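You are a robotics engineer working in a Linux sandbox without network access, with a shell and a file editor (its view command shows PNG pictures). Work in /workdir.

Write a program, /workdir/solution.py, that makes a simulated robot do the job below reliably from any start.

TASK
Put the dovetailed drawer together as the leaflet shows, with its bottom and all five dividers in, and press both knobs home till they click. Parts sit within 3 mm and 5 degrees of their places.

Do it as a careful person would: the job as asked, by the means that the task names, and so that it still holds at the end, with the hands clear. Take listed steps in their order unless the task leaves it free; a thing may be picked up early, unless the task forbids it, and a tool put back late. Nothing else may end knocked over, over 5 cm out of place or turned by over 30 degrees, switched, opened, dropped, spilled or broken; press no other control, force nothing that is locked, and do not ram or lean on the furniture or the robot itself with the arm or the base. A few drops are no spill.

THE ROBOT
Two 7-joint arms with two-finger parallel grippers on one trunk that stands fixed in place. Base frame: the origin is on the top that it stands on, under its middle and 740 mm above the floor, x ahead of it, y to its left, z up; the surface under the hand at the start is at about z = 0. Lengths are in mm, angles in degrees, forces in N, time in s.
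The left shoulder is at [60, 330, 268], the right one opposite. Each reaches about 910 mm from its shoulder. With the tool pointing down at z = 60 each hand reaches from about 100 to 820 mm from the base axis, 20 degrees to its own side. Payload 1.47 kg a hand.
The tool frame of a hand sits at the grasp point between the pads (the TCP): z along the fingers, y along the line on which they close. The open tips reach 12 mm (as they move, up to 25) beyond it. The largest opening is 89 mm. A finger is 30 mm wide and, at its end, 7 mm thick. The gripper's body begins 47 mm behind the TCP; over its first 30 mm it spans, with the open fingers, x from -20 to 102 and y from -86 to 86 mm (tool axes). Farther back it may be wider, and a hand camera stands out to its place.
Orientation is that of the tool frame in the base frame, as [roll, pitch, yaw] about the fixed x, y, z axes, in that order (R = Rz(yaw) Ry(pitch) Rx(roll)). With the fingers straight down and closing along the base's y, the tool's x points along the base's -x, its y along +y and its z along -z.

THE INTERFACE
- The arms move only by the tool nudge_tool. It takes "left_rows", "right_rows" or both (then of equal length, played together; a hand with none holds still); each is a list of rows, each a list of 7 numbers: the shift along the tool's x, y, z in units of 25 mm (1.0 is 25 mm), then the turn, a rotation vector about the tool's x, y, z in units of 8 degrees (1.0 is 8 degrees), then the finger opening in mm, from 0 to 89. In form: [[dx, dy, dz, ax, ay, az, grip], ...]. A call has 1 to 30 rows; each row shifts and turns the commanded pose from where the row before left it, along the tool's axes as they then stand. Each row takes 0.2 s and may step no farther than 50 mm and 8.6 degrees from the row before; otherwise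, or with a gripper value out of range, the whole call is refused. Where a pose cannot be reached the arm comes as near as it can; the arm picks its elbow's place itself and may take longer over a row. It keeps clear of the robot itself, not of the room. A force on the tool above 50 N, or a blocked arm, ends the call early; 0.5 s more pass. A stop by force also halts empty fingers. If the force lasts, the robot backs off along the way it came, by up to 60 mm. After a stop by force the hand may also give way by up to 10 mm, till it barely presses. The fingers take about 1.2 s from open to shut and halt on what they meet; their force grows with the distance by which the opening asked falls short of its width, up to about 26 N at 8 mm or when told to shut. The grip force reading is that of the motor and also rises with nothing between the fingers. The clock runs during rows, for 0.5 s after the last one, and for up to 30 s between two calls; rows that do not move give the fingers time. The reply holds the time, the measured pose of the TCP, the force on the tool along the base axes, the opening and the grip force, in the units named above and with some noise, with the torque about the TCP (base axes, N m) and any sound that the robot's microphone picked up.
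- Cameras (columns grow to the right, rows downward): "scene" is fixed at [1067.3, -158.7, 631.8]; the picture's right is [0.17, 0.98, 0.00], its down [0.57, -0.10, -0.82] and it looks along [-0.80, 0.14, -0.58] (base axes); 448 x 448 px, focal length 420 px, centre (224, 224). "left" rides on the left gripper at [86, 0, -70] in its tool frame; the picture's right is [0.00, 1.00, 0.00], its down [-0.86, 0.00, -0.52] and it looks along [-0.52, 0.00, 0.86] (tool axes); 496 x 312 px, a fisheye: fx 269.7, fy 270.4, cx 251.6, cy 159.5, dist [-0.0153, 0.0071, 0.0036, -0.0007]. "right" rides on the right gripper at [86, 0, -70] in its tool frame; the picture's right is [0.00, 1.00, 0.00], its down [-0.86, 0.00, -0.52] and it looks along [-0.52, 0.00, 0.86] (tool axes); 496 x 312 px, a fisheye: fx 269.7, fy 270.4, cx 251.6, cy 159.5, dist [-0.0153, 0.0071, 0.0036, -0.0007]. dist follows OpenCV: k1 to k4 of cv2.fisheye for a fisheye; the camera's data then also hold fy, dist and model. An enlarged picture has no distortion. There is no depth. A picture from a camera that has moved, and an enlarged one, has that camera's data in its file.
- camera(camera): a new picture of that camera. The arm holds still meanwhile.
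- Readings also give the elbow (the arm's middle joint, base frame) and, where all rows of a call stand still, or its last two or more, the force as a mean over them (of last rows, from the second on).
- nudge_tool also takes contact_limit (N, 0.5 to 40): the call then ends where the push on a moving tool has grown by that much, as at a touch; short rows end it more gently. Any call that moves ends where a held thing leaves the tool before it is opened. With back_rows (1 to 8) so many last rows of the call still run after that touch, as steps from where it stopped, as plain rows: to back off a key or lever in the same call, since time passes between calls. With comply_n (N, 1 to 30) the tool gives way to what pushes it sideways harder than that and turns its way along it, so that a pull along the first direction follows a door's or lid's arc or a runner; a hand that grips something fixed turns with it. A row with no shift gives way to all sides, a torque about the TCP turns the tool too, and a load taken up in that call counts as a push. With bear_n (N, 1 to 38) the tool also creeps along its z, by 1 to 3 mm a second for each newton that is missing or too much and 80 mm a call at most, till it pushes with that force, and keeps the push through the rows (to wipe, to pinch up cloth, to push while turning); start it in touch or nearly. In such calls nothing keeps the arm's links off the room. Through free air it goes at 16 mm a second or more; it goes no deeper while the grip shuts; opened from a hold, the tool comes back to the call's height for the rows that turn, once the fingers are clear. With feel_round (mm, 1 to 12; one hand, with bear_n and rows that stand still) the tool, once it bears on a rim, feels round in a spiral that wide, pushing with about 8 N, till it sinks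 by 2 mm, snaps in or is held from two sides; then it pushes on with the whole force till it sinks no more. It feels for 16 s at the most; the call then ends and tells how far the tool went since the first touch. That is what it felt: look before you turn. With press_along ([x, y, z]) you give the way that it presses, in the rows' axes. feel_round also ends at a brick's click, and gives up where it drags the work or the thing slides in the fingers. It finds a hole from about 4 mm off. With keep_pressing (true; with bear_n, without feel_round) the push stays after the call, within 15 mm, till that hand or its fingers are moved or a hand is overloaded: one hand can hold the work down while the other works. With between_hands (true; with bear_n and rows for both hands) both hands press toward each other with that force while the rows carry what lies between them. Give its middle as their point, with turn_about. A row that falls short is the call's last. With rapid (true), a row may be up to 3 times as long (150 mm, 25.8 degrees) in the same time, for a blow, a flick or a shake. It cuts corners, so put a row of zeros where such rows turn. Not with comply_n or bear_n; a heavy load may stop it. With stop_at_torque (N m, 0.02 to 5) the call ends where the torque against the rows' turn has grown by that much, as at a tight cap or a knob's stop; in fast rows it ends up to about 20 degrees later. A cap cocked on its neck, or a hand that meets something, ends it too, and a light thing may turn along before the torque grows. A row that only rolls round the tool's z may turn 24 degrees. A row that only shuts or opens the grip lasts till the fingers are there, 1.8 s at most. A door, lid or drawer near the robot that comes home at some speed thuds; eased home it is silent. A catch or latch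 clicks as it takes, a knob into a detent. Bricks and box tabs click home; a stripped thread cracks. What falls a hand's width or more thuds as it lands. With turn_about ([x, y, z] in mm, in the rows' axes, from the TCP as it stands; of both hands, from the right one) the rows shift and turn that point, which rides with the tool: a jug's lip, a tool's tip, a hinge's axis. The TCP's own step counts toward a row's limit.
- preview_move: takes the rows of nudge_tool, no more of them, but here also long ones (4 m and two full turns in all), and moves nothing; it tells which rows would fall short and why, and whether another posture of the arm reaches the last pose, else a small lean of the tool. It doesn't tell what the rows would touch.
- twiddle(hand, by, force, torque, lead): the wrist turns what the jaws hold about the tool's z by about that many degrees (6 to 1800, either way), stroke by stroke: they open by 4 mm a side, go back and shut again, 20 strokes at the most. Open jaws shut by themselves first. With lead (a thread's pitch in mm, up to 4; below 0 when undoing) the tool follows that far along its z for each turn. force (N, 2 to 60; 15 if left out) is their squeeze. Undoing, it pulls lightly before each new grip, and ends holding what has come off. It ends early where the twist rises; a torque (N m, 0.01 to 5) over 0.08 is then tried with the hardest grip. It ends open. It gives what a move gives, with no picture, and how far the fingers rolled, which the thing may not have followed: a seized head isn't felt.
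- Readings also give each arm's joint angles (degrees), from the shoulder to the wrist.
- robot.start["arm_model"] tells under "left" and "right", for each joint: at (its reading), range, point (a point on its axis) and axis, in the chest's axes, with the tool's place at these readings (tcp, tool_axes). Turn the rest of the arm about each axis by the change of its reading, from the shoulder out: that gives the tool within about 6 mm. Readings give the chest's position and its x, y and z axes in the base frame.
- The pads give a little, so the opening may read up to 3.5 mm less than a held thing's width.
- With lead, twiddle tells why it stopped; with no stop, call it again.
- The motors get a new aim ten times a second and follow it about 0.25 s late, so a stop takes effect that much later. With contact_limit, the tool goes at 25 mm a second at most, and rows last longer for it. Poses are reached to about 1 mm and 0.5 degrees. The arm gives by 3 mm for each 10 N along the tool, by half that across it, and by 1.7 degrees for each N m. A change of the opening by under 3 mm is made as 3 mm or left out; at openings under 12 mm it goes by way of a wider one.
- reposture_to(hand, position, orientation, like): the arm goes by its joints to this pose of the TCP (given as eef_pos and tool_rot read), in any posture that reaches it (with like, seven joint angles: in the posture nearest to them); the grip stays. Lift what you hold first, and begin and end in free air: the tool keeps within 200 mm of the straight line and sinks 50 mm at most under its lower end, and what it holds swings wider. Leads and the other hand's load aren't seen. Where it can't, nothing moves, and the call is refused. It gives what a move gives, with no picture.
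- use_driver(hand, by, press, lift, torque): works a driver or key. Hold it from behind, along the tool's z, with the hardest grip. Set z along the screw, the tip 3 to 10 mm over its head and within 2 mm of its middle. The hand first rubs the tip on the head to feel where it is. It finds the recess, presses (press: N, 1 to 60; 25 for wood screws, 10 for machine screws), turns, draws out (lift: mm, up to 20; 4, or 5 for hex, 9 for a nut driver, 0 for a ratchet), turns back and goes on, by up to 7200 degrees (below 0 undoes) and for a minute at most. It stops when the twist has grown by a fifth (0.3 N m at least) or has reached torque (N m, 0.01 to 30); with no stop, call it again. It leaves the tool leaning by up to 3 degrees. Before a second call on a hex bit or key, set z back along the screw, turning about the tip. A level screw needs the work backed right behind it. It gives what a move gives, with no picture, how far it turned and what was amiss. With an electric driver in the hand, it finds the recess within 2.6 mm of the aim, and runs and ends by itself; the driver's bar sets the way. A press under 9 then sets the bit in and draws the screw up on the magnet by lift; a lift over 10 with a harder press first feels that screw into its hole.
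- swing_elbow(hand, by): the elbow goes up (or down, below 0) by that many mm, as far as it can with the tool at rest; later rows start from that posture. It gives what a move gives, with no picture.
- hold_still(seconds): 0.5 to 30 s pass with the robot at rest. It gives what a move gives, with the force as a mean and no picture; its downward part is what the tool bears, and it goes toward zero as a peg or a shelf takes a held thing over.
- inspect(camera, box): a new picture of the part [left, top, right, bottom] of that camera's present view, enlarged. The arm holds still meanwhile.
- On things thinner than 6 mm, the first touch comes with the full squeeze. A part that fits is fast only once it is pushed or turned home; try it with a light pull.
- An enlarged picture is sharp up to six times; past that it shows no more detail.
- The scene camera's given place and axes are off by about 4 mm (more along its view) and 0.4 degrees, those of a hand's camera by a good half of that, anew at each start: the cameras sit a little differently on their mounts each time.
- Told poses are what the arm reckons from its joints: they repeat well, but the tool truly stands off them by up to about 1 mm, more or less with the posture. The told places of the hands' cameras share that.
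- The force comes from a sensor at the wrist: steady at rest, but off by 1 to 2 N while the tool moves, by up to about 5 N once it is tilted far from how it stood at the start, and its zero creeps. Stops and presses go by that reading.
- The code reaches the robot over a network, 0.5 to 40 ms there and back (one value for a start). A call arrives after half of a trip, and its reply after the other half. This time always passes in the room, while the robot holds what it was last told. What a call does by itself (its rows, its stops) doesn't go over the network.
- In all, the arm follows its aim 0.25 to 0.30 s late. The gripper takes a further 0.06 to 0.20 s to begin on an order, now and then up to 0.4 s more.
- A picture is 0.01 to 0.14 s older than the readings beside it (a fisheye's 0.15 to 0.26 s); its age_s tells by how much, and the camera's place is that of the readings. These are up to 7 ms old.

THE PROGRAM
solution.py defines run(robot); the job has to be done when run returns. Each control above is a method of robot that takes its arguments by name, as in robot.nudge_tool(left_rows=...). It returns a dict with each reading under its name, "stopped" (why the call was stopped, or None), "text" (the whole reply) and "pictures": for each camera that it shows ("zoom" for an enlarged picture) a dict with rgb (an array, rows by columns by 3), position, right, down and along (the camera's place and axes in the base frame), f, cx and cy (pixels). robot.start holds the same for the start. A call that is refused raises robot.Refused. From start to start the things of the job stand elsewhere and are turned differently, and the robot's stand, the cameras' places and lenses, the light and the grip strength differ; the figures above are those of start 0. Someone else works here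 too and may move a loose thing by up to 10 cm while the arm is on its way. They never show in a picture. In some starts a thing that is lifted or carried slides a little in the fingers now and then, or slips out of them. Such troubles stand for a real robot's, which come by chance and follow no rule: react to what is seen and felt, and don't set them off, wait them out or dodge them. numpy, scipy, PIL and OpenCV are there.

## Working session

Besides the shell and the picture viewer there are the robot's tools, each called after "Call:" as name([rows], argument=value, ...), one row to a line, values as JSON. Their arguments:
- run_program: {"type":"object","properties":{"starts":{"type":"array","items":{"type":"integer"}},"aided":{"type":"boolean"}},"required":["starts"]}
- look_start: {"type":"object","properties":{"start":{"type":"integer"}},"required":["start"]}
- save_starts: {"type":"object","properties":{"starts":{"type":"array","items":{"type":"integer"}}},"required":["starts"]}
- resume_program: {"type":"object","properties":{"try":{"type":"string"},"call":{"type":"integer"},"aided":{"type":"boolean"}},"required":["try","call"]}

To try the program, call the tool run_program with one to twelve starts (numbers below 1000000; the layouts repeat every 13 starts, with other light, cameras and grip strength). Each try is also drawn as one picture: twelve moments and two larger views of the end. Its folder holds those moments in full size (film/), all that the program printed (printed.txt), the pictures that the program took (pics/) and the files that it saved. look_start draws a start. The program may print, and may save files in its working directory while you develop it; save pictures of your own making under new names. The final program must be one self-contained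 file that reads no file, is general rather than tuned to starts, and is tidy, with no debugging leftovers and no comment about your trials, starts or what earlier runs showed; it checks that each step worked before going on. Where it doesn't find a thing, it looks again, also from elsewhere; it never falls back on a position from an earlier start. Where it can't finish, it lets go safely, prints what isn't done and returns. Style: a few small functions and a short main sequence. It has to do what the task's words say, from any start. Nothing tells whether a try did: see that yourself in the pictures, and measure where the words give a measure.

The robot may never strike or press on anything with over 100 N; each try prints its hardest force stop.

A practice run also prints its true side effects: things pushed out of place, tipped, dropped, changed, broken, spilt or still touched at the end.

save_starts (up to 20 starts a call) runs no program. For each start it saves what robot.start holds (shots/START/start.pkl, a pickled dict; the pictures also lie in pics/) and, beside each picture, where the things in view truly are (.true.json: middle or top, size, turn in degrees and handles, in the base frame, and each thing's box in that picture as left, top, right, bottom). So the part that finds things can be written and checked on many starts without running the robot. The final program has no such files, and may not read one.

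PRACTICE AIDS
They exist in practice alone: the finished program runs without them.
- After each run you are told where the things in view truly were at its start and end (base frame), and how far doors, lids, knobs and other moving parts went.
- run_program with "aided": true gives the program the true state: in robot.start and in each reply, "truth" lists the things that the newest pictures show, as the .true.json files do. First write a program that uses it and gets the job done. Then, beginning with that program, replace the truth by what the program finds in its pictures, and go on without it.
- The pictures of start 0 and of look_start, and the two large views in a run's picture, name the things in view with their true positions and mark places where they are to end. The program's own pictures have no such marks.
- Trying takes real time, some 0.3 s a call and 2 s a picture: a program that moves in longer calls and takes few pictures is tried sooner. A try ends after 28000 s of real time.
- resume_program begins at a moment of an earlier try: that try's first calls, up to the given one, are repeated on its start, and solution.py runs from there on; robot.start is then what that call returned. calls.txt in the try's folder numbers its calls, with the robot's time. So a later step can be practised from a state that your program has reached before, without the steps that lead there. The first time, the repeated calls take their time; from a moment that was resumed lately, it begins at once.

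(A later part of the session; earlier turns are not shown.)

```bash
cd /workdir && cat src/a_geom.py src/b_parts.py src/c_vision.py
```

```text
from collections import namedtuple
from contextlib import contextmanager
from itertools import product

import cv2
import numpy as np
from scipy import ndimage
from scipy.sparse.csgraph import dijkstra
from scipy.spatial.transform import Rotation

inv = np.linalg.inv
norm = np.linalg.norm


class Trouble(Exception):
    """A step did not work."""


# ---------------------------------------------------------------- poses (4 x 4, mm and degrees)

def pose(x=0.0, y=0.0, z=0.0, rx=0.0, ry=0.0, rz=0.0):
    T = np.eye(4)
    T[:3, :3] = Rotation.from_euler("xyz", [rx, ry, rz], degrees=True).as_matrix()
    T[:3, 3] = x, y, z
    return T


def apply(T, points):
    return np.asarray(points, float) @ T[:3, :3].T + T[:3, 3]


def raised(T, height):
    return pose(z=height) @ T


def turn_of(R):
    return Rotation.from_matrix(R).as_rotvec()


def yaw_of(T):
    return np.degrees(np.arctan2(T[1, 0], T[0, 0]))


def angles_of(T):
    pitch = np.degrees(np.arctan2(-T[2, 0], np.hypot(T[0, 0], T[1, 0])))
    rest = inv(pose(ry=pitch, rz=yaw_of(T))) @ T
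    return [float(angle) for angle in (np.degrees(np.arctan2(rest[2, 1], rest[1, 1])), pitch, yaw_of(T))]


def gap(A, B):
    """Distance and angle between two poses."""
    return norm(A[:3, 3] - B[:3, 3]), np.degrees(norm(turn_of(A[:3, :3].T @ B[:3, :3])))


def between(A, B, step, turn):
    """Poses from A (left out) to B, no farther apart than step and turn."""
    distance, angle = gap(A, B)
    n, spin = max(1, int(np.ceil(max(distance / step, angle / turn)))), turn_of(A[:3, :3].T @ B[:3, :3])
    poses = np.linspace(A, B, n + 1)
    poses[:, :3, :3] = A[:3, :3] @ Rotation.from_rotvec(np.linspace(0 * spin, spin, n + 1)).as_matrix()
    return list(poses[1:])


DOWN = pose(ry=180)  # the tool pointing down, its camera looking along x


# ---------------------------------------------------------------- the parts
# A board has x along it, y through it and z up, from the middle of its lower edge.

class Body:
    """A rigid thing: edges to see it by, boxes that it fills, and its pose on a parent body."""

    def __init__(self, name, size=None, edges=(), boxes=(), local=None, parent=None):
        self.name, self.size, self.parent = name, size, parent
        self.local = np.eye(4) if local is None else local
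        self.pivot = np.eye(4)  # its pose in the axes in which it is likely to shift and turn
        self.middle = np.array([0, 0, size[2] / 2 if size else 0])
        self.boxes = np.reshape(boxes, (-1, 2, 3)).astype(float)
        self.points, self.tangents = np.zeros((0, 3)), np.zeros((0, 3))
        for a, b in np.array(edges, float):
            n = int(norm(b - a) / (5 if norm(b - a) > 20 else 1.7))
            self.points = np.vstack([self.points, a + (np.arange(n)[:, None] + 1) / (n + 1) * (b - a)])
            self.tangents = np.vstack([self.tangents, np.tile((b - a) / norm(b - a), (n, 1))])

    def world(self, fixed=()):
        T = fixed[self] if self in fixed else self.local
        return T if self.parent is None else self.parent.world(fixed) @ T

    def attach(self, parent):
        """Ride on another body from now on, without moving."""
        self.local = self.world() if parent is None else inv(parent.world()) @ self.world()
        self.parent = parent

    def rides(self, other):
        return self is other or self.parent is not None and self.parent.rides(other)

    def holds(self, points, margin):
        """Whether one of these points (base frame) lies in the body."""
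        local = apply(inv(self.world()), points)
        return ((local > self.boxes[0, 0] - margin) & (local < self.boxes[0, 1] + margin)).all(1).any()

    def corners(self):
        return np.array(list(product(*self.boxes[0].T)))

    def outline(self, eye):
        return self.points, self.tangents


class Knob(Body):
    """A turned knob: x along its axis toward the peg, from the middle of the head's band."""

    PROFILE = np.array([(-7.5, 4), (-6.3, 8.5), (-3.6, 12.4), (3.4, 12.4), (9.6, 7.1), (12, 7), (15.2, 8.4), (17.5, 8.4),
                        (17.5, 4.85), (27.5, 4.85), (29.5, 3.6)])
    LYING = pose(z=12.9, ry=15.5)

    def __init__(self):
        super().__init__("knob", (59, 25, 25), boxes=[((-5, -8, -8), (4, 8, 8)), ((4, -3, -3), (29, 3, 3))])
        self.pivot, self.middle, self.pressed = self.LYING, np.zeros(3), False
        self.points = np.repeat([(-4.0, 0, 0), (12, 0, 0), (27, 0, 0)], 7, axis=0)

    def outline(self, eye):
        """The silhouette as it appears from the eye: of its cones and rims, the points whose rays only graze it."""
        ring = lambda x, r, angle: np.stack(np.broadcast_arrays(x, r * np.cos(angle), r * np.sin(angle)), -1).reshape(-1, 3)
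        a, b = self.PROFILE[:-1], self.PROFILE[1:]
        along, radius = np.vstack([a + s * (b - a) for s in (0.2, 0.5, 0.8)]).T
        dx, dr = np.tile((b - a) / norm(b - a, axis=1)[:, None], (3, 1)).T
        lean = (radius * dx + dr * (eye[0] - along)) / (np.hypot(*eye[1:]) * dx + 1e-9)
        angle = np.arctan2(eye[2], eye[1]) + np.outer([1, -1], np.arccos(np.clip(lean, -1, 1)))
        around = np.linspace(0, 2 * np.pi, 36, endpoint=False)[:, None]
        points = np.vstack([ring(along, radius, angle), ring(*self.PROFILE.T, around)])
        tangents = np.vstack([ring(dx, dr, angle), ring(0, np.ones(len(self.PROFILE)), around + np.pi / 2)])
        rays = points[:, None] + np.arange(-35, 35, 0.5)[:, None] * ((points - eye) / norm(points - eye, axis=1)[:, None])[:, None]
        depth = np.interp(rays[..., 0], *self.PROFILE.T, left=0, right=0) - norm(rays[..., 1:], axis=2)
        keep = depth.max(1) < 0.06
        return points[keep], tangents[keep]


def loop(points):
    return list(zip(points, points[1:] + points[:1]))


def loft(*levels):
    """The edges of a solid that passes through these (z, outline) levels."""
    rings = [[(x, y, z) for x, y in outline] for z, outline in levels]
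    return [edge for ring in rings for edge in loop(ring)] + [edge for a, b in zip(rings, rings[1:]) for edge in zip(a, b)]


def oblong(x, y):
    return [(-x, y), (x, y), (x, -y), (-x, -y)]


def tail(shoulder, end, neck, width):
    return [(shoulder, -neck / 2), (end, -width / 2), (end, width / 2), (shoulder, neck / 2)]


def notch(middle, face, mouth, root, depth):
    """A cut into a face, going toward +x."""
    floor = face - np.sign(face) * depth
    return [(middle - mouth / 2, face), (middle - root / 2, floor), (middle + root / 2, floor), (middle + mouth / 2, face)]


def make_front():
    sockets = notch(-SIDE_X, 9, 8, 11.8, 8.2) + notch(SIDE_X, 9, 8, 11.8, 8.2)
    outline = [(-116, 9)] + sockets + [(116, 9), (116, -9), (-116, -9)]
    holes = [edge for x in (-HOLE_X, HOLE_X) for edge in
             loop([(x + 5.4 * np.cos(a), -9, HOLE_Z + 5.4 * np.sin(a)) for a in np.arange(8) * np.pi / 4])]
    return Body("front", (232, 18, 62), loft((0, outline), (62, outline)) + holes, [((-116, -9, 0), (116, 9, 62))])


def make_side(name, inner):
    """The tail points to -x; inner is the sign of y on the face with the slots and the groove."""
    y, root = 7 * inner, inner
    cuts = sum((notch(s - SIDE_Y, y, 5.6, 5.6, 3.3) for s in LONG_Y), []) + notch(BACK_Y - SIDE_Y, y, 7.5, 10.3, 6.2)
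    outline, full = [(-68, y)] + cuts + [(76, y), (76, -y), (-68, -y)], tail(-68, -76, 7.6, 11.5)
    groove = [(76, y, 7.1), (76, root, 7.1), (76, root, 12.8), (76, y, 12.8), (-68, y, 12.8), (-68, y, 7.1)]
    edges = loft((0, outline), (62, outline)) + loop(groove) + loft((0, tail(-68, -74, 4.6, 7.6)), (8, full), (62, full))
    return Body(name, (152, 14, 62), edges, [((-68, -7, 0), (76, 7, 62)), ((-75.5, -4.5, 5), (-67, 4.5, 62))])


def make_back():
    edges = loft((0, oblong(89.5, 4.7)), (1.3, oblong(90.8, 6)), (48.7, oblong(90.8, 6)), (50, oblong(89.5, 4.7)))
    for s in (-1, 1):
        thin, full = tail(90.8 * s, 94.5 * s, 4, 5.6), tail(90.8 * s, 96.5 * s, 7, 9.8)
        edges += loft((0, thin), (5, full), (45, full), (50, thin))
    return Body("back", (193, 12, 50), edges, [((-90.8, -6, 1), (90.8, 6, 49)), ((-96.5, -4.3, 5), (96.5, 4.3, 45))])


def make_sheet(name, length, height, bevels, slots=(), slot_z=0):
    """A 5 mm board with bevels at its lower and upper edge, and 20 mm slots that open at slot_z."""
    x, (low, high) = length / 2, bevels
    levels = {0: low, low: 0, height - high: 0, height: high}
    edges = loft(*[(z, oblong(x - inset, 2.5 - inset)) for z, inset in levels.items()])
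    for wall in [s + d for s in slots for d in (-2.85, 2.85)]:
        edges += loop([(wall, -2.5, slot_z), (wall, 2.5, slot_z), (wall, 2.5, 20), (wall, -2.5, 20)])
    return Body(name, (length, 5, height), edges, [((-x, -2.5, low / 2), (x, 2.5, height - high / 2))])


def make_rack():
    """The rack, with y toward its far end, and the sheets that stand in it: the bottom, then the dividers."""
    rack = Body("rack", (92, 216, 26), boxes=[((-46, -108, 0), (46, 108, 26))])
    sheets = [make_sheet("bottom", 193, 143, (1.1, 1.1))]
    sheets += [make_sheet("long divider", 188, 40, (1.1, 0), SHORT_X, 40) for _ in LONG_Y]
    sheets += [make_sheet("short divider", 117, 40, (1.1, 0), np.subtract(LONG_Y, np.mean(LONG_Y)), 0) for _ in SHORT_X]
    for k, sheet in enumerate(sheets):
        sheet.parent, sheet.local = rack, pose(0, 90 - 36 * k, 12)
    return rack, sheets


# The drawer has x along its front, y to the rear and z up, from the foot of the front's inner face.
SIDE_X, SIDE_Y, BACK_Y, HOLE_X, HOLE_Z = 98, 68, 124, 48, 35
LONG_Y, SHORT_X = (39.3, 78.7), (-45.5, 0, 45.5)


# ---------------------------------------------------------------- seeing

def camera_pose(picture):
    T = pose(*picture["position"])
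    T[:3, :3] = Rotation.from_matrix(np.transpose([picture[k] for k in ("right", "down", "along")])).as_matrix()
    return T


class View:
    """A picture, with the camera that took it and the poses that the hands had."""

    def __init__(self, picture, camera, hands):
        self.picture, self.camera, self.hands = picture, camera, hands
        r, g, b = np.log(cv2.GaussianBlur(picture["rgb"].astype(np.float32), (0, 0), 0.7) + 25).transpose(2, 0, 1)
        self.tones = np.dstack([(r + 2 * g + b) / 4, 1.3 * (r - b)])

    def prepare(self, bodies, balls):
        """Make a wide view fit for searching: note the table's colour and mask the robot's own body."""
        r, _, b = np.log(cv2.GaussianBlur(self.picture["rgb"].astype(np.float32), (0, 0), 0.8) + 8).transpose(2, 0, 1)
        self.redness, own = r - b, self.covered(bodies, 3).astype(np.uint8)
        for centre, radius in balls:
            seen = apply(self.frame(), centre)
            if seen[2] > radius:
                size = self.picture["f"] * np.arcsin(radius / norm(seen))
                cv2.circle(own, self.project([centre])[0].astype(int).tolist(), int(size), 1, -1)
        self.own = own > 0
        counts, edges = np.histogram(self.redness[~self.own], 50, (-0.55, -0.05))
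        self.camera.table_tones.append(edges[np.argmax(ndimage.gaussian_filter1d(counts, 3, mode="constant"))])
        return self

    def warmth(self):
        """How much redder than the table top each pixel is; NaN where the robot itself is in the way."""
        return np.where(self.own, np.nan, self.redness - np.median(self.camera.table_tones))

    def covered(self, bodies, margin):
        """The pixels that the boxes of these bodies cover, grown by a margin (mm)."""
        mask, corners = np.zeros(self.tones.shape[:2], np.uint8), np.indices((2, 2, 2)).reshape(3, -1).T
        for body in bodies:
            for low, high in body.boxes + np.array([[-margin], [margin]]):
                long = np.arange(3) == np.argmax(high - low)
                for k in range(6):
                    piece = low + np.where(long, (corners + k) / 6, corners) * (high - low)
                    if apply(self.frame(body), piece)[:, 2].min() > 5:
                        cv2.fillConvexPoly(mask, cv2.convexHull(np.rint(self.project(piece, body)).astype(np.int32)), 1)
        return mask > 0

    def frame(self, body=None):
        """From the body's axes, or the base's, to the camera's."""
        T = inv(self.camera.world(self.hands))
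        return T if body is None else T @ body.world(self.hands)

    def project(self, points, body=None):
        p, (x, y, z) = self.picture, apply(self.frame(body), points).T
        if p.get("model") == "fisheye":
            radius = np.hypot(x, y) + 1e-9
            angle = np.arctan2(radius, z)
            scale = angle * np.polyval([*p["dist"][::-1], 1], np.minimum(angle, 1.3) ** 2) / radius
        else:
            scale = 1 / np.maximum(z, 1e-3)
        return np.stack([p["f"] * x * scale + p["cx"] - 0.5, p.get("fy", p["f"]) * y * scale + p["cy"] - 0.5], -1)

    def inside(self, pixels, margin=2):
        return ((pixels > margin) & (pixels < np.array(self.tones.shape[1::-1]) - 1 - margin)).all(-1)

    def hidden(self, points, bodies):
        """Which points (base frame) lie behind a box of these bodies."""
        eye, behind = self.camera.world(self.hands)[:3, 3], np.zeros(len(points), bool)
        for body in bodies:
            T = inv(body.world(self.hands))
            start = apply(T, eye)
            ray = apply(T, points) - start + 1e-9
            for low, high in body.boxes:
                t = (np.array([low + 0.3, high - 0.3])[:, None] - start) / ray
                behind |= np.maximum(t.min(0).max(1), 0) < np.minimum(t.max(0).min(1), 1)
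        return behind


def sample(image, pixels, border=cv2.BORDER_REPLICATE):
    return cv2.remap(image, pixels.astype(np.float32), None, cv2.INTER_LINEAR, borderMode=border)


class Trace:
    """The visible edge points of one body in one view, and the contrast found across each of them."""

    OFFSETS = np.linspace(-1, 1, 61)

    def __init__(self, view, body, bodies, reach):
        self.view, self.body = view, body
        eye = inv(view.frame(body))[:3, 3]
        points, tangents = body.outline(eye)
        pixels = view.project(points, body)
        along = view.project(points + tangents, body) - pixels
        per_mm = view.picture["f"] / norm(points - eye, axis=1)
        keep = view.inside(pixels, 4) & (norm(along, axis=1) > 0.03 * per_mm)
        keep[keep] = ~view.hidden(apply(body.world(view.hands), points[keep]), bodies)
        self.points, self.pixels, self.per_mm = points[keep], pixels[keep], per_mm[keep]
        self.along = along[keep] / norm(along[keep], axis=1)[:, None]
        self.across = self.along[:, ::-1] * (1, -1)
        self.span = np.maximum(reach * self.per_mm, 2.5)

    def contrast(self):
        line = self.pixels[:, None] + (self.span[:, None] * self.OFFSETS)[..., None] * self.across[:, None]
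        step = (np.maximum(self.span / 30, 0.7)[:, None] * self.across)[:, None]
        change = sum(sample(self.view.tones, line + side + step) - sample(self.view.tones, line + side - step)
                     for side in (self.along[:, None], -self.along[:, None]))
        return norm(change, axis=2) * self.view.inside(line)

    def shift(self):
        """How far the points now lie from where they were traced, in spans."""
        return ((self.view.project(self.points, self.body) - self.pixels) * self.across).sum(1) / self.span


def vote(contrast, slopes, start):
    """The step of the unknowns that lays the most points on edges, by a random search."""
    moving = slopes.any(1)
    if not moving.any():
        return 0
    rng, rows, slopes = np.random.default_rng(0), np.arange(moving.sum()), slopes[moving]
    worth = np.pad(contrast[moving] / (contrast[moving] + 0.25), ((0, 0), (1, 1)))
    best = np.zeros(len(start))
    for spread in (1.5, 1, 1, 0.3):
        shape = (700, len(start))
        steps = best + rng.normal(size=shape) * spread * 0.1 ** rng.integers(0, 3, shape)
        steps[0] = best
        cells = np.clip(np.rint(steps @ slopes.T * 30).astype(int) + 31, 0, 62)
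        best = steps[np.argmax(worth[rows, cells].mean(1) - 0.004 * ((steps + start) ** 2).sum(1))]
    return best


def settle(contrast, slopes, start, span, per_mm):
    """The step of the unknowns that best lays the points on the nearest strong edges."""
    peak = np.argmax(contrast[:, 1:-1] * (contrast[:, 1:-1] >= np.maximum(contrast[:, 2:], contrast[:, :-2]))
                     * np.exp(-Trace.OFFSETS[1:-1] ** 2 * 1.5), 1) + 1
    strength, found = contrast[np.arange(len(peak)), peak], Trace.OFFSETS[peak] * span
    slopes, step = slopes * span[:, None], np.zeros(len(start))
    noise = np.hypot(0.5, 0.15 * per_mm)
    for width in (4, 2, 1.5, 1.5):
        weight = strength ** 2 / (strength ** 2 + 0.02) / (1 + ((found - slopes @ step) / noise / width) ** 2) ** 2
        pull = slopes.T * weight / noise ** 2 / 4
        step = np.linalg.solve(pull @ slopes + np.eye(len(start)), pull @ found - start)
    return step, (strength > 0.1) & (abs(found - slopes @ step) < 2 * noise)


def fit(views, bodies, free, search=0, shown=None):
    """Shift the free bodies till the edges of the shown ones lie on the pictures' edges.

    free gives for each body how unsure its six coordinates are; search is how far (mm) to look first.
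    Returns for each shown body which of its visible edge points were found.
    """
    shown = shown or [b for b in bodies if any(b.rides(f) for f in free) and len(b.points)]
    origin = {b: b.local for b in free}
    unsure = np.array(list(free.values()), float)

    def place(x):
        moves = unsure.copy()
        moves[unsure > 0] *= x
        for body, move in zip(free, moves):
            body.local = origin[body] @ inv(body.pivot) @ pose(*move) @ body.pivot

    x = np.zeros((unsure > 0).sum())
    for reach in ([search, search, search / 3] if search else []) + [2, 1.2, 0.8]:
        traces = [t for t in (Trace(v, b, bodies, reach) for v in views for b in shown) if len(t.points)]
        if not traces:
            return {b: np.zeros(0, bool) for b in shown}
        contrast, slopes = np.vstack([t.contrast() for t in traces]), []
        for nudge in 0.05 * np.eye(len(x)):
            place(x + nudge)
            slopes.append(np.hstack([t.shift() for t in traces]) / 0.05)
        if reach > 2:
            for mine in (np.nonzero(unsure)[0] == k for k in range(len(free))):
                x[mine] += vote(contrast, np.transpose(slopes)[:, mine], x[mine])
        else:
            step, found = settle(contrast, np.transpose(slopes), x, np.hstack([t.span for t in traces]),
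                                 np.hstack([t.per_mm for t in traces]))
            x = x + step
        place(x)
    owner = np.hstack([[shown.index(t.body)] * len(t.points) for t in traces])
    return {b: found[owner == i] for i, b in enumerate(shown)}


def share(found):
    return found.sum() / max(len(found), 20)


def weight(found):
    """The evidence for a fit: the edge points found against those missed."""
    return (found - 0.45).sum()


def untwist(views, bodies, part):
    """Find a part that has turned far between the fingers."""
    best, start = (0.7, part.local), part.local
    for angle in (7, -7, 14, -14, 21, -21, 28, -28, 35, -35, 42, -42):
        part.local = start @ inv(part.pivot) @ pose(ry=angle) @ part.pivot
        best = max(best, (share(fit(views, bodies, {part: (3, 1, 3, 0.3, 3, 0.3)}, 8)[part]), part.local), key=lambda b: b[0])
    part.local = best[1]


def refit(views, bodies, free, search, held=None, keys=()):
    """Fit, and search farther where a key body is seen badly. Returns the share of each body's edges that was found."""
    before, found = [b.local for b in free], fit(views, bodies, free, search)
    poor = [b for b in found if b in (keys or free) and len(found[b]) > 20 and share(found[b]) < 0.7]
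    if poor:
        first = [b.local for b in free]
        for body, local in zip(free, before):
            body.local = local
        if held in poor:
            untwist(views, bodies, held)
        fit(views, bodies, {b: np.multiply(free[b], 3 if any(p.rides(b) for p in poor) else 1) for b in free}, 12)
        second = fit(views, bodies, free, 3)
        if sum(map(weight, second.values())) > sum(map(weight, found.values())) + 10:
            found = second
        else:
            for body, local in zip(free, first):
                body.local = local
    return {b: share(found[b]) for b in found}
```

```bash
cd /workdir && cat src/d_chain.py src/e_arm.py src/f_ground.py
```

```text
# ---------------------------------------------------------------- the arms

class Chain:
    """Kinematics of one arm; angles in degrees, any number of postures at once."""

    def __init__(self, model, chest):
        self.range = np.array(model["range"])
        self.zero = np.array(model["at"])
        self.axis = np.array(model["axis"]) / norm(model["axis"], axis=1)[:, None]
        self.point = np.array(model["point"]) + chest
        self.tool = pose(*(model["tcp"] + chest))
        self.tool[:3, :3] = Rotation.from_matrix(np.transpose(model["tool_axes"])).as_matrix()
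        M = self.links(np.zeros((1, 7)))[0]
        self.axis = np.einsum("jab,jb->ja", M[:7, :3, :3], self.axis)
        self.point = np.einsum("jab,jb->ja", M[:7, :3, :3], self.point) + M[:7, :3, 3]
        self.tool, self.zero = M[7], np.zeros(7)

    def links(self, q):
        """How each of the seven links has moved from the zero posture, then the tool's pose."""
        a = np.radians(q - self.zero)[..., None, None]
        K = np.cross(np.eye(3), self.axis[:, None, :])
        S = np.tile(np.eye(4), (len(q), 8, 1, 1))
        S[:, :7, :3, :3] += np.sin(a) * K + (1 - np.cos(a)) * (K @ K)
        S[:, :7, :3, 3] = self.point - np.einsum("njab,jb->nja", S[:, :7, :3, :3], self.point)
        S[:, 7] = self.tool
        for j in range(1, 8):
            S[:, j] = S[:, j - 1] @ S[:, j]
        return S

    def solve(self, T, q, steps=40):
        """Postures near q that put the tool at T, and which of them do."""
        for _ in range(steps):
            M = self.links(q)
            tcp = M[:, 7]
            miss = np.hstack([(T[..., :3, 3] - tcp[:, :3, 3]) / 300,
                              turn_of(T[..., :3, :3] @ tcp[:, :3, :3].transpose(0, 2, 1))])
            size = norm(miss, axis=1)
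            axis = np.einsum("njab,jb->nja", M[:, :7, :3, :3], self.axis)
            point = np.einsum("njab,jb->nja", M[:, :7, :3, :3], self.point) + M[:, :7, :3, 3]
            J = np.concatenate([np.cross(axis, tcp[:, None, :3, 3] - point) / 300, axis], axis=2)
            ease = np.radians(np.clip(q, self.range[:, 0] + 12, self.range[:, 1] - 12) - q) * 0.3
            want = miss * np.minimum(1, 0.4 / (size + 1e-9))[:, None] - np.einsum("nja,nj->na", J, ease)
            gain = np.linalg.solve(J.transpose(0, 2, 1) @ J + 2e-4 * np.eye(6), want[..., None])
            q = np.clip(q + np.degrees((J @ gain)[..., 0] + ease), *self.range.T)
        return q, size < 2e-3

    def seeds(self, T):
        """A spread of elbow-up postures that face T."""
        d = T[:3, 3] - 200 * T[:3, 2] - self.point[0]
        facing = np.degrees(np.arctan2(d[1], d[0])) * self.axis[0, 2]
        return np.array([[facing - swing, -20, swing, 130, roll, 70, wrist] for swing in (-90, -40, 0, 40, 90)
                         for roll in (-70, 0, 70) for wrist in (-120, 0, 120)], float)

    def strain(self, q):
        """How awkward postures are: near a stop, wrist straight or bent backward, or elbow swung far out."""
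        margin = np.minimum(q - self.range[:, 0], self.range[:, 1] - q)
        stops = 4 * np.maximum(0, 1 - margin / 20) ** 2 + np.maximum(0, 5 - margin) ** 2
        return (stops.sum(1) + np.clip(1 - q[:, 5] / 25, 0, 1) ** 2 * 4
                + (q[:, 2] / 90) ** 2 + (q[:, 4] / 150) ** 2 + (np.maximum(0, abs(q[:, 1]) - 50) / 40) ** 2)


def tip_reach(opening):
    """How far the fingertips reach beyond the TCP."""
    return np.interp(opening, (25, 40, 60, 89), (25, 24.1, 20.8, 12.4))


def hand_shape(opening):
    """Balls (x, y, z, radius) and boxes that cover a hand, in its tool frame."""
    y, tip, knuckle = opening / 2, tip_reach(opening), np.interp(opening, (0, 36, 89), (44, 60, 79))
    balls = [(0, 0, -70, 24), (86, 0, -70, 24), (55, 0, -95, 24), (-55, 0, -110, 24)]
    boxes = [((-22, -52, -150), (22, 52, -47))]
    for s in (-1, 1):
        balls += [(x, s * (y + out), tip - z, r) for x in (-10, 0, 10) for out, z, r in ((3.5, 4, 4), (6, 16, 7), (6, 29, 7))]
        balls += [(0, s * (y + 12), tip - 46, 14), (0, s * (y + 26), tip - 63, 14), (0, s * knuckle, -43 - y ** 2 / 73, 12)]
        balls += [(-9, s * 39, -60, 15), (9, s * 39, -60, 15), (0, s * 30, -75, 24), (0, s * 15, -105, 42)]
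        boxes += [np.sort([(-17, s * (y - 1.5), tip + 2), (17, s * (y + 10), tip - 42)], 0),
                  np.sort([(-12, s * y, tip - 4), (12, s * (y + 17), -50)], 0)]
    return np.array(balls), np.array(boxes)


def spacing(a, b):
    """All distances between two stacks of point sets."""
    return np.sqrt(abs((a ** 2).sum(2)[:, :, None] - 2 * a @ b.transpose(0, 2, 1) + (b ** 2).sum(2)[:, None]))


AWAY = pose(120, 0, 40)  # a step out of the narrow places between the shoulders
ASIDE = "aside"  # stands for the posture of an arm that will make way


class Arm:
    """One arm with its hand and camera: its readings, its moves and what they would run into."""

    def __init__(self, cell, name):
        start = cell.robot.start
        self.cell, self.name, self.hand = cell, name, Body(name)
        self.held, self.watching, self.clicked = None, False, False
        self.home, self.homes, self.refused = None, [], []
        self.chain = Chain(start["arm_model"][name], np.array(start["chest position"]))
        self.read(start)
        self.aim, self.grip = self.hand.local, min(89, self.opening)
        self.mount = inv(self.hand.local) @ camera_pose(start["pictures"][name])
        self.camera = Body("camera", local=self.mount, parent=self.hand)
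        self.camera.table_tones = []
        self.witness = Body("witness", parent=self.camera)  # the camera as it stands for the other arm's reckoning
        _, shoulder, upper, elbow, _, wrist, flange = self.chain.point
        inward, bend = np.array([0, -np.sign(shoulder[1]), 0]), flange - (0, 0, 97)
        neck, forearm = shoulder + (0, 0, 110), wrist - (0, 0, 262)
        tubes = [(0, shoulder * (1, 1, 0.2), shoulder - (0, 0, 70), 56, 3), (0, shoulder - 18 * inward, shoulder, 56, 1),
                 (1, shoulder + 73 * inward, neck + 73 * inward, 54, 3), (1, neck, upper - (0, 0, 60), 52, 3),
                 (2, elbow + 20 * inward, elbow - 62 * inward, 55, 2),
                 (3, (elbow + forearm) / 2 - 64 * inward, forearm - 64 * inward, 53, 2), (3, forearm, wrist - (0, 0, 90), 50, 4),
                 (4, wrist - (0, 0, 70) - 45 * inward, wrist - 55 * inward, 47, 2),
                 (5, wrist + 15 * inward, bend - (0, 0, 10), 48, 2), (5, bend + (0, 0, 45), flange, 48, 2)]
        self.link = np.array([link for link, _, _, _, n in tubes for _ in range(n)])
        self.tubes = np.array([(*p, r) for _, a, b, r, n in tubes for p in np.linspace(a, b, n)])

    def read(self, reply):
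        get = lambda key: np.array(reply[f"{self.name}_{key}"])
        self.hand.local = pose(*get("eef_pos"), *get("tool_rot"))
        self.q, self.opening = get("joint angles"), float(get("opening"))
        self.force, self.torque = get("ft_force"), 1000 * get("ft_torque")
        self.hand.boxes = hand_shape(self.opening)[1]

    @property
    def other(self):
        return next(arm for arm in self.cell.arms if arm is not self)

    def balls(self, q, opening, load=None):
        """Centres and radii of balls that cover the arm in each posture, with the part that it carries."""
        hand = hand_shape(opening)[0]
        if load is not None:
            hand = np.vstack([hand, np.insert(apply(load.local, load.points[::7]), 3, 3, axis=1)])
        balls = np.vstack([self.tubes, hand])
        M = self.chain.links(q)[:, np.r_[self.link, [7] * len(hand)]]
        return np.einsum("nbij,bj->nbi", M[..., :3, :3], balls[:, :3]) + M[..., :3, 3], balls[:, 3]

    def clashes(self, q, opening, load=None, bodies=None, other_q=None, margin=8, swung=True):
        """How badly each posture runs into known things, the robot itself and the unknown. A swing needs more room."""
        centres, radii = self.balls(q, opening, load)
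        link = np.r_[self.link, [7] * (len(radii) - len(self.link))]
        folded = (spacing(centres[:, link > 3], centres[:, link < 2]) - radii[link < 2] - radii[link > 3, None]).min((1, 2))
        centres, radii = centres[:, link > 1], radii[link > 1]
        room = np.full(centres.shape[:2], 1e3)
        for body in self.cell.bodies if bodies is None else bodies:
            if body.rides(self.hand) or body is self.other.hand:
                continue
            local = apply(inv(body.world()), centres)
            for low, high in body.boxes:
                out = np.maximum(low - local, local - high)
                room = np.minimum(room, norm(np.maximum(out, 0), axis=2) + np.minimum(out.max(2), 0) - radii)
        postures = self.other.homes if other_q is ASIDE else np.array([self.other.q if other_q is None else other_q])
        theirs, sizes = self.other.balls(postures, self.other.opening)
        n = len(self.tubes) if other_q is ASIDE else None
        apart = np.max([(spacing(centres, balls[None, :n]) - sizes[:n] - radii[:, None]).min((1, 2)) for balls in theirs], 0)
        own = np.min([folded - 5, apart - 14, (norm(centres[..., :2], axis=2) - radii).min(1) - 20], 0)
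        return np.array([(np.maximum(margin - room, 0) ** 2 / 25 + np.maximum(2 - room, 0) ** 2).sum(1),
                         np.maximum(30 * swung - own, 0) ** 2 / 4, self.cell.ground.risk(centres, radii + margin - 8)])

    def clash(self, q, opening, **scene):
        return self.clashes(q, opening, **scene).sum(0)

    def lowness(self, q):
        """The cost of coming down to where a loose thing may have been moved."""
        centres, radii = self.balls(q, self.opening, self.held)
        return np.clip(120 - (centres[..., 2] - radii)[:, len(self.tubes):].min(1), 0, 60) / 3

    def plan(self, poses, opening, **scene):
        """The cost and the postures of the best way to lead the tool through these poses, to one that it can swing to."""
        q, ok = self.chain.solve(poses[0], np.vstack([self.chain.seeds(poses[0]), self.q]))
        q, path, worst, best = q[ok], [], 0, (1e4, None)
        legs = [[poses[0]] + [T for A, B in zip(poses, poses[1:]) for T in between(A, B, 50, 15)]]
        for leg in legs + [between(poses[-1], AWAY @ poses[-1], 50, 15)] * (len(poses) > 1) if ok.any() else ():
            for T in leg:
                q, ok = self.chain.solve(T, q, 6)
                worst = np.maximum(worst, 1e4 * ~ok + self.chain.strain(q) + self.clash(q, opening, swung=False, **scene))
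                path.append(q)
            cost = np.maximum(worst, self.clash(q, opening, **scene)) + sum(60 * (abs(q - bad).max(1) < 25) for bad in self.refused)
            k = np.argmin(cost + abs(q - self.q).max(1) / 400)
            if best[1] is None or cost[k] < best[0] - 5:
                best = cost[k], np.array(path)[:, k]
            if best[0] < worst.min() + 5:
                break
        return best

    def stations(self, ends, rng):
        """The two end postures, and a cloud of others about them, above them and toward the resting postures."""
        tools = self.chain.links(ends)[:, 7]
        lifted = [self.chain.solve(pose(x, 0, z) @ tools, ends, 15)[0] for x, z in product((0, 120), (100, 250))]
        anchors = np.vstack([ends, ends, ends, *lifted, self.homes])
        a, b = anchors[rng.integers(len(anchors), size=(2, 400))]
        cloud = a + (b - a) * rng.uniform(size=(400, 1)) + rng.normal(size=(400, 7)) * rng.uniform(0, 30, (400, 1))
        return np.vstack([anchors[4:], np.clip(cloud, *self.chain.range.T)])

    def route(self, goal, attempt=0):
        """Postures to pass through, straight in the joints, to come to the goal clear of everything; or None."""
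        ends = np.array([self.q, goal])
        clashes = lambda q: np.vstack([self.clashes(q, self.opening, self.held, margin=30), self.lowness(q)])
        allowed = clashes(ends)

        def excess(q):
            nearness = np.maximum(1 - spacing(q[None], ends[None]) / 40, 0)
            return np.maximum(clashes(q) - (allowed[:, None] * nearness).max(2), 0).sum(0)

        along = lambda a, b: excess(np.linspace(a, b, int(norm(b - a) / 5) + 3)).max()
        if not attempt and along(*ends) < 1:
            return ends
        nodes = self.stations(ends, np.random.default_rng(attempt))
        price = (excess(nodes) + self.chain.strain(nodes) / 2) * (np.arange(len(nodes)) > 1)
        weights, checked, best = (spacing(nodes[None], nodes[None])[0] / 100) ** 2 + 0.6 + price, {}, (np.inf, None)
        weights[0, 1] += 50 * attempt
        for _ in range(120):
            before, legs = dijkstra(weights, indices=0, return_predecessors=True)[1], [(1, 1)]
            while legs[0][0]:
                legs.insert(0, (before[legs[0][0]], legs[0][0]))
            fresh = [leg for leg in legs[:-1] if leg not in checked]
            for leg in fresh:
                checked[leg] = along(*nodes[list(leg)])
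                weights[leg] += checked[leg]
            best = min(best, (sum(checked[leg] for leg in legs[:-1]), nodes[[a for a, _ in legs]]), key=lambda entry: entry[0])
            if not fresh or best[0] < 1:
                break
        return best[1] if best[0] < 40 else None

    def swing(self, goal):
        """Go by the joints to a posture; where the robot refuses a leg, try another route. Returns whether it got there."""
        self.watching, away = False, self.chain.solve(AWAY @ self.aim, self.q[None], 10)[0][0]
        if np.subtract(*self.clash(np.array([self.q, away]), self.opening, bodies=[])) > 15:
            self.move(AWAY @ self.aim)
        for attempt in range(3):
            way, leg = self.route(goal, attempt), 30 if attempt else 70
            if way is not None and all(self.take_posture(q) for a, b in zip(way, way[1:])
                                       for q in np.linspace(a, b, int(abs(b - a).max() // leg) + 2)[1:]):
                return True
        self.refused = self.refused[-3:] + [goal]
        return False

    def take_posture(self, q):
        T = self.chain.links(q[None])[0, 7]
        try:
            reply = self.cell.call("reposture_to", hand=self.name, position=T[:3, 3].tolist(),
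                                   orientation=angles_of(T), like=q.tolist())
        except self.cell.robot.Refused:
            return False
        self.aim = self.hand.local if reply["stopped"] else T
        self.check_hold()
        if reply["stopped"]:
            raise Trouble(f"the {self.name} arm was stopped: {reply['stopped']}")
        return True

    def move(self, *poses, step=30, turn=6, grip=None, wait=0, **options):
        """Lead the tool straight through these poses. Returns False if a touch ended the move."""
        self.grip = self.grip if grip is None else grip
        path = [self.aim] + [T for A, B in zip((self.aim, *poses), poses) for T in between(A, B, step, turn)]
        path += path[-1:] * wait
        shifts = [inv(A) @ B for A, B in zip(path, path[1:])]
        rows = [[*(S[:3, 3] / 25).tolist(), *(np.degrees(turn_of(S[:3, :3])) / 8).tolist(), self.grip] for S in shifts]
        for first in range(0, len(rows), 30):
            reply = self.cell.call("nudge_tool", **{f"{self.name}_rows": rows[first:first + 30]}, **options)
            goal = path[min(first + 30, len(rows))]
            self.clicked |= any(sound in str(reply.get("heard")) for sound in ("snap", "click"))
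            stopped = reply["stopped"] or gap(goal, self.hand.local)[0] > 12
            self.aim = self.hand.local if stopped or "bear_n" in options else goal
            self.check_hold()
            if stopped:
                return False
        return True

    def check_hold(self):
        if self.held and self.opening < 1.5:
            part, self.held = self.held, None
            part.attach(None)
            raise Trouble(f"the {part.name} has slipped out of the {self.name} hand")

    def steer(self, T, point=(0, 0, 0), along=(0, 0, 1)):
        """Go to a pose, till a point of the tool is on the line through its place. Returns the offset of the aim."""
        offset = np.zeros(3)
        for tolerance in (0.4, 0.5, 0.6, 0.7, 0.8, 0.8):
            self.move(pose(*offset) @ T, step=15, turn=3)
            miss = apply(T, point) - apply(self.hand.local, point)
            if norm(np.cross(miss, along)) < tolerance:
                break
            offset = np.clip(offset + 0.5 * miss, -1.5, 1.5)
        return self.aim @ inv(T)

    def look(self, *spots, camera=None):
        """Views from the hand's camera: the whole picture, and an enlarged one for each (point, width) in it."""
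        def view(picture):
            hands = {self.hand: camera_pose(picture) @ inv(self.mount), self.other.hand: self.other.hand.local}
            return View(picture, camera or self.camera, hands)

        self.cell.call("hold_still", seconds=0.5)
        views = [view(self.cell.robot.camera(camera=self.name)["pictures"][self.name])]
        whole, frame = views[0], np.array(views[0].tones.shape[1::-1])
        for point, width in (spot for spot in spots if whole.inside(whole.project([spot[0]]), -20)[0]):
            half = np.clip(width / 2 * whole.picture["f"] / norm(apply(whole.frame(), point)), 40, frame[1] / 2)
            middle = np.clip(whole.project([point])[0], half, frame - half)
            box = [*(middle - half).tolist(), *(middle + half).tolist()]
            views.append(view(self.cell.robot.inspect(camera=self.name, box=box)["pictures"]["zoom"]))
        return views

    def scan(self):
        """A wide view to search in."""
        balls = [ball for arm in self.cell.arms for ball in zip(arm.balls(arm.q[None], 0)[0][0], arm.tubes[:, 3] - 5)]
        return self.look()[0].prepare([self.cell.stand, self.hand, self.other.hand], balls)


# ---------------------------------------------------------------- the table and what stands on it

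class Ground:
    """How high things may stand over each spot: a place is empty if the table or the floor shows through it."""

    CELL, TALL = 10, 280
    CORNER = np.array([-300, -800, 0])
    SPOTS = np.stack(np.meshgrid(np.arange(-300, 900, 10), np.arange(-800, 800, 10), 0, indexing="ij"), -1)[:, :, 0]

    def __init__(self, room, views=(), known=()):
        self.height = np.full(self.SPOTS.shape[:2], float(self.TALL))
        top, floor = np.zeros((2, *self.height.shape))
        beside = self.under(known, 18)
        for view in views:
            warmth, behind = view.warmth(), view.covered(known, 7)
            clear, known_clear = (ndimage.binary_opening((warmth < 0.11) | mask, iterations=2) for mask in (False, behind))
            for z in (0, 15, 30, 45, 60, 80, 100, 130, 160, 200, 240):
                empty = self.lookup(view, clear + 0.4 * known_clear, z) > np.where(beside, 0.2, 0.7)
                self.height[empty & (self.height > z)] = z
            top += self.lookup(view, (abs(warmth) < 0.15) | behind, 0)
            floor += self.lookup(view, warmth < -0.28, 0)
        self.table = (top > 0.5) & (floor < 0.5)
        solid = np.arange(0, 420, self.CELL) < self.height[..., None]
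        self.field = self.CELL * (ndimage.distance_transform_edt(~solid) - 0.5
                                  - np.minimum(ndimage.distance_transform_edt(solid), 3))
        around = self.SPOTS[ndimage.binary_dilation(ndimage.binary_opening(self.table, iterations=2), iterations=7)]
        outline = cv2.convexHull(((np.vstack([room, around]) - self.CORNER)[:, 1::-1] / self.CELL).astype(np.int32))
        inside = cv2.fillConvexPoly(np.zeros(top.shape, np.uint8), outline, 1) | (floor > 0.5)
        self.walls = self.CELL * (ndimage.distance_transform_edt(inside) - ndimage.distance_transform_edt(1 - inside))

    def under(self, bodies, margin):
        """The spots that lie under these bodies, or no more than the margin beside them."""
        mask = np.zeros(self.height.shape, bool)
        for body in bodies:
            local = apply(inv(body.world()), self.SPOTS + body.world()[:3, 3] * (0, 0, 1))[..., :2]
            for low, high in body.boxes:
                mask |= ((local > low[:2] - margin) & (local < high[:2] + margin)).all(-1)
        return mask

    def lookup(self, view, image, z):
        pixels = view.project((self.SPOTS + (0, 0, z)).reshape(-1, 3)).reshape(*self.height.shape, 2)
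        return sample(image.astype(np.float32), pixels, cv2.BORDER_CONSTANT)

    def at(self, grid, points):
        cells = np.moveaxis((points - self.CORNER) / self.CELL, -1, 0)[:grid.ndim]
        return ndimage.map_coordinates(grid.astype(float, copy=False), cells, order=1, mode="nearest")

    def risk(self, centres, radii):
        """The cost of balls that reach into places not seen to be empty, or to where a wall may be."""
        depth = radii - np.minimum(self.at(self.field, centres), self.at(self.walls, centres))
        return (np.maximum(depth, 0) ** 2 / 150 + (centres[..., 2] > 150) * np.maximum(depth - 20, 0) ** 2 / 20).sum(-1)
```

```bash
cd /workdir && cat src/g_cell.py src/h_find.py
```

```text
HOPELESS = 300


def looking(spot, yaw, dip=90):
    """The pose of an upright camera at the spot that looks along the yaw, so many degrees downward."""
    return pose(*spot, ry=dip - 90, rz=yaw) @ pose(rx=180, rz=-90)


class Cell:
    """The robot and all that it knows of its table."""

    def __init__(self, robot):
        self.robot = robot
        self.arms = [Arm(self, "left"), Arm(self, "right")]
        self.stand = Body("stand", boxes=[((-70, -44, 0), (80, 44, 130)), ((-22, -22, 0), (22, 22, 900))])
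        self.top = Body("table", boxes=[((-2000, -2000, -100), (2000, 2000, -3))])
        self.parts, self.views, self.close_views = [], [], []
        ring = np.array([(np.cos(a), np.sin(a), 0) for a in np.arange(12) * np.pi / 6])
        self.room = np.vstack([centre + radius * ring for arm in self.arms for centre, radius in
                               ((arm.chain.point[0], 200), (arm.aim[:3, 3], 130), (arm.chain.point[0] + (300, 0, 0), 130))])
        self.ground = Ground(self.room)
        self.choose_homes()

    @property
    def bodies(self):
        return self.parts + [self.stand, self.top] + [arm.hand for arm in self.arms]

    def call(self, tool, **arguments):
        reply = getattr(self.robot, tool)(**arguments)
        for arm in self.arms:
            arm.read(reply)
        return reply

    def choose_homes(self):
        """Give each arm its resting postures: the clear ones among some folded and some upright ones, turned outward."""
        homes = np.array([(-outward, -33, 0, 100, 0, 110, 0) for outward in (70, 45, 20, 0)]
                         + [(-outward, -20, 0, 35, 0, 35, 0) for outward in (0, 60, 120, 165)], float)
        for arm in self.arms:
            cost = arm.clash(homes, 89, other_q=homes[0], margin=40)
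            arm.homes = homes[cost < cost.min() + 3]
            arm.home = arm.homes[0]

    def rest(self, arm):
        """Swing an arm to its resting posture, after the other one if that is in the way; failing that, to a nearer one."""
        home = lambda a: abs(a.q - a.home).max() < 5 or a.swing(a.home)
        for posture in (arm.home, *arm.homes[np.argsort(norm(arm.homes - arm.q, axis=1))[:2]]):
            arm.home = posture
            if home(arm) or home(arm.other) and home(arm):
                return
        raise Trouble(f"the {arm.name} arm finds no way back")

    def make_way(self, arm, path, opening):
        """Rest the other arm where it leaves room for this one's path."""
        idle = arm.other
        hindrance = [arm.clashes(path, opening, bodies=[], other_q=home)[1].max() + k / 4 + (abs(home - idle.q).max() > 5)
                     for k, home in enumerate(idle.homes)]
        idle.home = idle.homes[np.argmin(hindrance)]
        self.rest(idle)

    def go(self, arm, poses, opening, alone=True, without=None):
        """Swing an arm to the last of these poses, in a posture from which it can go back through them all."""
        bodies = [b for b in self.bodies if b is not without]
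        for _ in range(3):
            cost, path = arm.plan(poses, opening, bodies=bodies, other_q=ASIDE)
            if cost < HOPELESS and alone and not arm.other.held:
                self.make_way(arm, path, opening)
            cost, path = arm.plan(poses, opening, bodies=bodies)
            if cost < HOPELESS and arm.swing(path[-1]):
                if gap(arm.aim, poses[-1])[0] < 10 or arm.move(poses[-1]):
                    return
                arm.refused.append(path[-1])
        raise Trouble(f"the {arm.name} arm finds no clear way")

    def gaze(self, arms, target, yaws, dips):
        """Bring the camera of one of these arms to look at a point, best along these yaws. Returns that arm, or None."""
        best = 15, None, None
        for off, dip, distance, roll in product((0, 25, -25, 50, -50), dips, (260, 340), (180, 0)):
            loss = abs(off) / 15 + (dip != dips[0]) + (distance - 260) / 60
            for arm, yaw in product(arms, yaws) if loss + 1 < best[0] else ():
                camera = looking(target, yaw + off, dip) @ pose(z=-distance, rz=roll) @ pose(rx=-8)
                cost, path = arm.plan([camera @ inv(arm.mount)], 0, margin=28, other_q=None if arm.other.held else arm.other.home)
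                if cost + loss < best[0] and arm.other.held:
                    way = arm.route(path[0])
                    cost += HOPELESS if way is None else 3 * (len(way) - 2)
                best = min(best, (cost + loss, arm, path), key=lambda entry: entry[0])
        _, arm, path = best
        if arm:
            if not arm.other.held:
                self.rest(arm.other)
            arm.move(grip=0, wait=1)
            if arm.swing(path[0]):
                return arm
            arm.swing(arm.home)

    def watch(self, arm, target, yaws):
        """Let the other hand's camera look on from the side at a point where this arm is about to work."""
        if self.gaze([arm.other], target, yaws, (30, 45)):
            arm.other.watching, arm.other.witness.local = True, np.eye(4)

    def survey(self):
        """Look down on the table from a net of places, going outward as far as the table is seen to go."""
        spots = [np.array([x, y, 450.0]) for x in (130, 330, 530) for y in range(-600, 700, 200)]
        self.views, self.close_views, near = [], [], np.indices((15, 15, 1)).reshape(3, -1).T * 10 - (70, 70, 0)
        for arm in sorted(self.arms, key=lambda a: a.aim[2, 3]):
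            arm.move(pose(z=max(0, 340 - arm.aim[2, 3])) @ arm.aim, grip=89, wait=1)
            self.views.append(arm.scan())
        self.rest(self.arms[1])
        for arm, side in zip(self.arms, (1, -1)):
            mine = [s for s in spots if s[1] * side >= 0 and norm(s[:2]) > 150]
            while True:
                self.ground = Ground(self.room, self.views, self.parts)
                ready = [s for s in mine if self.ground.at(self.ground.table, s + near).mean() > 0.25]
                if not ready:
                    break
                spot = min(ready, key=lambda s: norm(s - arm.camera.world()[:3, 3]))
                mine = [s for s in mine if s is not spot]
                facing = np.degrees(np.arctan2(*(spot - arm.chain.point[0])[1::-1]))
                plans = [arm.plan([looking(spot, facing + yaw) @ inv(arm.mount)], 89) for yaw in (0, 60, -60, 180)]
                cost, path = min(plans, key=lambda plan: plan[0])
                if cost < 12 and arm.swing(path[0]):
                    self.views.append(arm.scan())
            self.rest(arm)


# ---------------------------------------------------------------- finding the parts

SURE = 0.5  # the share of its edges that has to be seen of a part
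LOST = pose(x=-3000)
PITCH = 3
SPOTS = np.stack(np.meshgrid(np.arange(-150, 800, PITCH), np.arange(-650, 750, PITCH), 0, indexing="ij"), -1)[:, :, 0]


def ends(part, height=1, T=None):
    """Spots for enlarged pictures of the part's ends, at this share of its height."""
    T = part.world() if T is None else T
    if part.name == "knob":
        return [(apply(T, (15, 0, 0)), 60)]
    length, _, top = part.size
    return [(point, 60) for point in apply(T, [(x, 0, top * height) for x in (15 - length / 2, length / 2 - 15)])]


def wood_at(views, z, known):
    """A map of where wood is at the height z: there it shows in nearly all the views."""
    total, worst, count = np.zeros((3, *SPOTS.shape[:2]), np.float32)
    for view in views:
        wood = np.maximum(np.clip((view.warmth() - 0.12) / 0.3, 0, 1), view.picture["rgb"][..., 0] > 250)
        pixels = view.project((SPOTS + (0, 0, z)).reshape(-1, 3)).reshape(*total.shape, 2)
        value = sample(wood.astype(np.float32), pixels)
        steep = norm(SPOTS - view.picture["position"], axis=2) < 1.6 * view.picture["position"][2]
        seen = view.inside(pixels) & steep & ~np.isnan(value)
        doubt = np.where(seen, (1 - value) ** 2, 0)
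        total, worst, count = total + doubt, np.maximum(worst, doubt), count + seen
    wood = np.clip(1 - (total - 0.5 * worst * (count > 4)) / np.sqrt(count + 1) * 2, 0, 1) * np.minimum(count / 2, 1)
    for part in known:
        local = apply(inv(part.world()), SPOTS + (0, 0, z))
        for low, high in part.boxes:
            wood[((local > low - 6) & (local < high + 6)).all(-1)] = 0
    return wood


def bars(wood, length, width, count):
    """Poses of the strips in the map that are most like a lone bar of this size."""
    reach = int(np.hypot(length, width) / 2 / PITCH) + 10
    cells = np.moveaxis(np.indices((2 * reach + 1, 2 * reach + 1, 1))[..., 0] - reach, 0, -1) * PITCH
    scores, half = [], np.array([length, width]) / 2
    for yaw in range(0, 180, 3):
        x, y = (abs(apply(pose(rz=-yaw), cells)[..., :2]) - half).transpose(2, 0, 1)
        zones = ((x < -4) & (y < -1), 1), ((x < 0) & (abs(y - 12) < 3), -0.7), ((abs(x - 14) < 9) & (y < -1), -0.4)
        scores.append(cv2.filter2D(wood, -1, sum(zone * weight / zone.sum() for zone, weight in zones)))
    best, yaws, found = np.max(scores, 0), np.argmax(scores, 0) * 3, []
    while len(found) < count and best.max() > 0.25:
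        peak = np.unravel_index(np.argmax(best), best.shape)
        found.append(pose(*SPOTS[peak], rz=yaws[peak]))
        best[(abs(apply(inv(found[-1]), SPOTS)[..., :2]) < half + (0, 9)).all(-1)] = 0
    return found


def blobs(wood, count):
    """Poses of the patches in the map that are most like a lone thing of a knob's size."""
    score = ndimage.gaussian_filter(wood, 6 / PITCH) - 1.5 * ndimage.gaussian_filter(wood, 20 / PITCH)
    peaks = (score == ndimage.maximum_filter(score, 9)) & (score > 0.08)
    return [pose(*spot) for spot in SPOTS[peaks][np.argsort(-score[peaks])[:count]]]


def rests(part, fallen):
    """The ways in which the part may rest, as (pose, a height at which it shows as a bar, that bar's width)."""
    _, thickness, height = part.size
    if fallen:
        return [(pose(0, side * height / 2, thickness / 2, rx=side * 90), thickness, height) for side in (1, -1)]
    return [(pose(z=12), height, 10) if thickness < 6 else (np.eye(4), height - 12, 10)]


def guesses(cell, views, part, fallen):
    """Where the part may be by the wood in the views, each as (level place, its pose on that place)."""
    known = [p for p in cell.parts if not p.rides(part)]
    if part.name == "knob":
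        return [(T @ pose(rz=yaw), Knob.LYING) for T in blobs(wood_at(views, 12, known), 8) for yaw in range(0, 360, 45)]
    lead = next((p for p in cell.parts if p.parent is part), part)
    middle = apply(lead.local, lead.middle)
    ways = rests(part, fallen) if lead is part else [(pose(y=-middle[1]), middle[2] + lead.size[2] / 2 - 12, 10)]
    return [(T @ pose(rz=flip), rest) for rest, z, width in ways
            for T in bars(wood_at(views, z, known), lead.size[0], width, 5) for flip in (0, 180)]


Trial = namedtuple("Trial", "part local pivot share weight put_off", defaults=[0, 0, False])


def try_out(cell, views, trial, search, rise=0):
    """Fit a part that is not yet found from a trial pose; rise is how unsure its height is."""
    part = trial.part
    part.local, part.pivot = trial.local, trial.pivot
    near = sorted(views, key=lambda view: norm(view.picture["position"] - trial.local[:3, 3]))[:8]
    unsure = (4, 4, rise, 0, 0, 15) if part.name == "knob" else (5, 4, rise, 0, 0, 2)
    found = np.hstack(list(fit(near, cell.bodies, {part: unsure}, search).values()))
    middles = [apply(p.world(), p.middle) for p in cell.parts if p.rides(part) and len(p.points)]
    found &= not any(body.holds(middles, 5) for body in cell.parts if not body.rides(part) and len(body.points))
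    local, part.local = raised(part.local, trial.local[2, 3] - part.local[2, 3]), LOST
    return trial._replace(local=local, share=share(found), weight=weight(found))


def locate(cell, parts, fallen=False, hunches=()):
    """Find these like parts in the wide views, and make sure of each from close by."""
    places = guesses(cell, cell.views, parts[0], fallen)
    trials = [Trial(part, T @ rest, rest) for part in parts for T, rest in places] + list(hunches)
    trials = [try_out(cell, cell.views, trial, 10) for trial in trials]
    for _ in range(4 + 2 * len(parts)):
        trials = [t for t in trials if t.part.local is LOST]
        best = max(trials, key=lambda t: t.share, default=None)
        if best is None or best.share < 0.25:
            break
        middle, yaw = apply(best.local, best.part.middle), yaw_of(best.local)
        here = [t for t in trials if norm(apply(t.local, t.part.middle) - middle) < 30]
        trials = [t for t in trials if not any(t is h for h in here)]
        arm = cell.gaze(cell.arms, middle, (yaw + 90, yaw - 90), (75, 55))
        if not arm and not best.put_off:
            trials += [t._replace(share=t.share / 2, put_off=True) for t in here]
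            continue
        close = arm.look(*ends(best.part, T=best.local)) if arm else cell.views
        results = sorted((try_out(cell, close, t, 6, 3) for t in here), key=lambda t: -t.weight)
        best = results[0]
        results += [try_out(cell, close, best._replace(part=p), 4, 3) for p in parts if p.local is LOST]
        results += [try_out(cell, close, best._replace(local=pose(x, y) @ best.local), 6, 3)
                    for x, y in product((-9, 0, 9), repeat=2) if 0.4 < best.share < 0.75]
        print("LOCATE", best.part.name, middle[:2], round(best.share, 2), [f"{t.part.name[0]} {t.share:.2f} {t.weight:.0f}" for t in results[:3] + results[len(here):]])
        best = max(results, key=lambda t: t.weight)
        if best.share > (0.7 if best.part.name == "knob" else 0.6):
            best.part.local, best.part.pivot = best.local, best.pivot
            cell.close_views += close if arm else []


def calibrate(cell, boards):
    """Find how the cameras truly sit on the hands, from the same boards seen from many places."""
    free = {board: (2, 2, 0, 0, 0, 1) for board in boards if board.parent is None and board.local is not LOST}
    if free:
        free.update({arm.camera: (2.5, 2.5, 5, 0.3, 0.3, 0.3) for arm in cell.arms})
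        fit(cell.views + cell.close_views, cell.bodies, free, 6)
```

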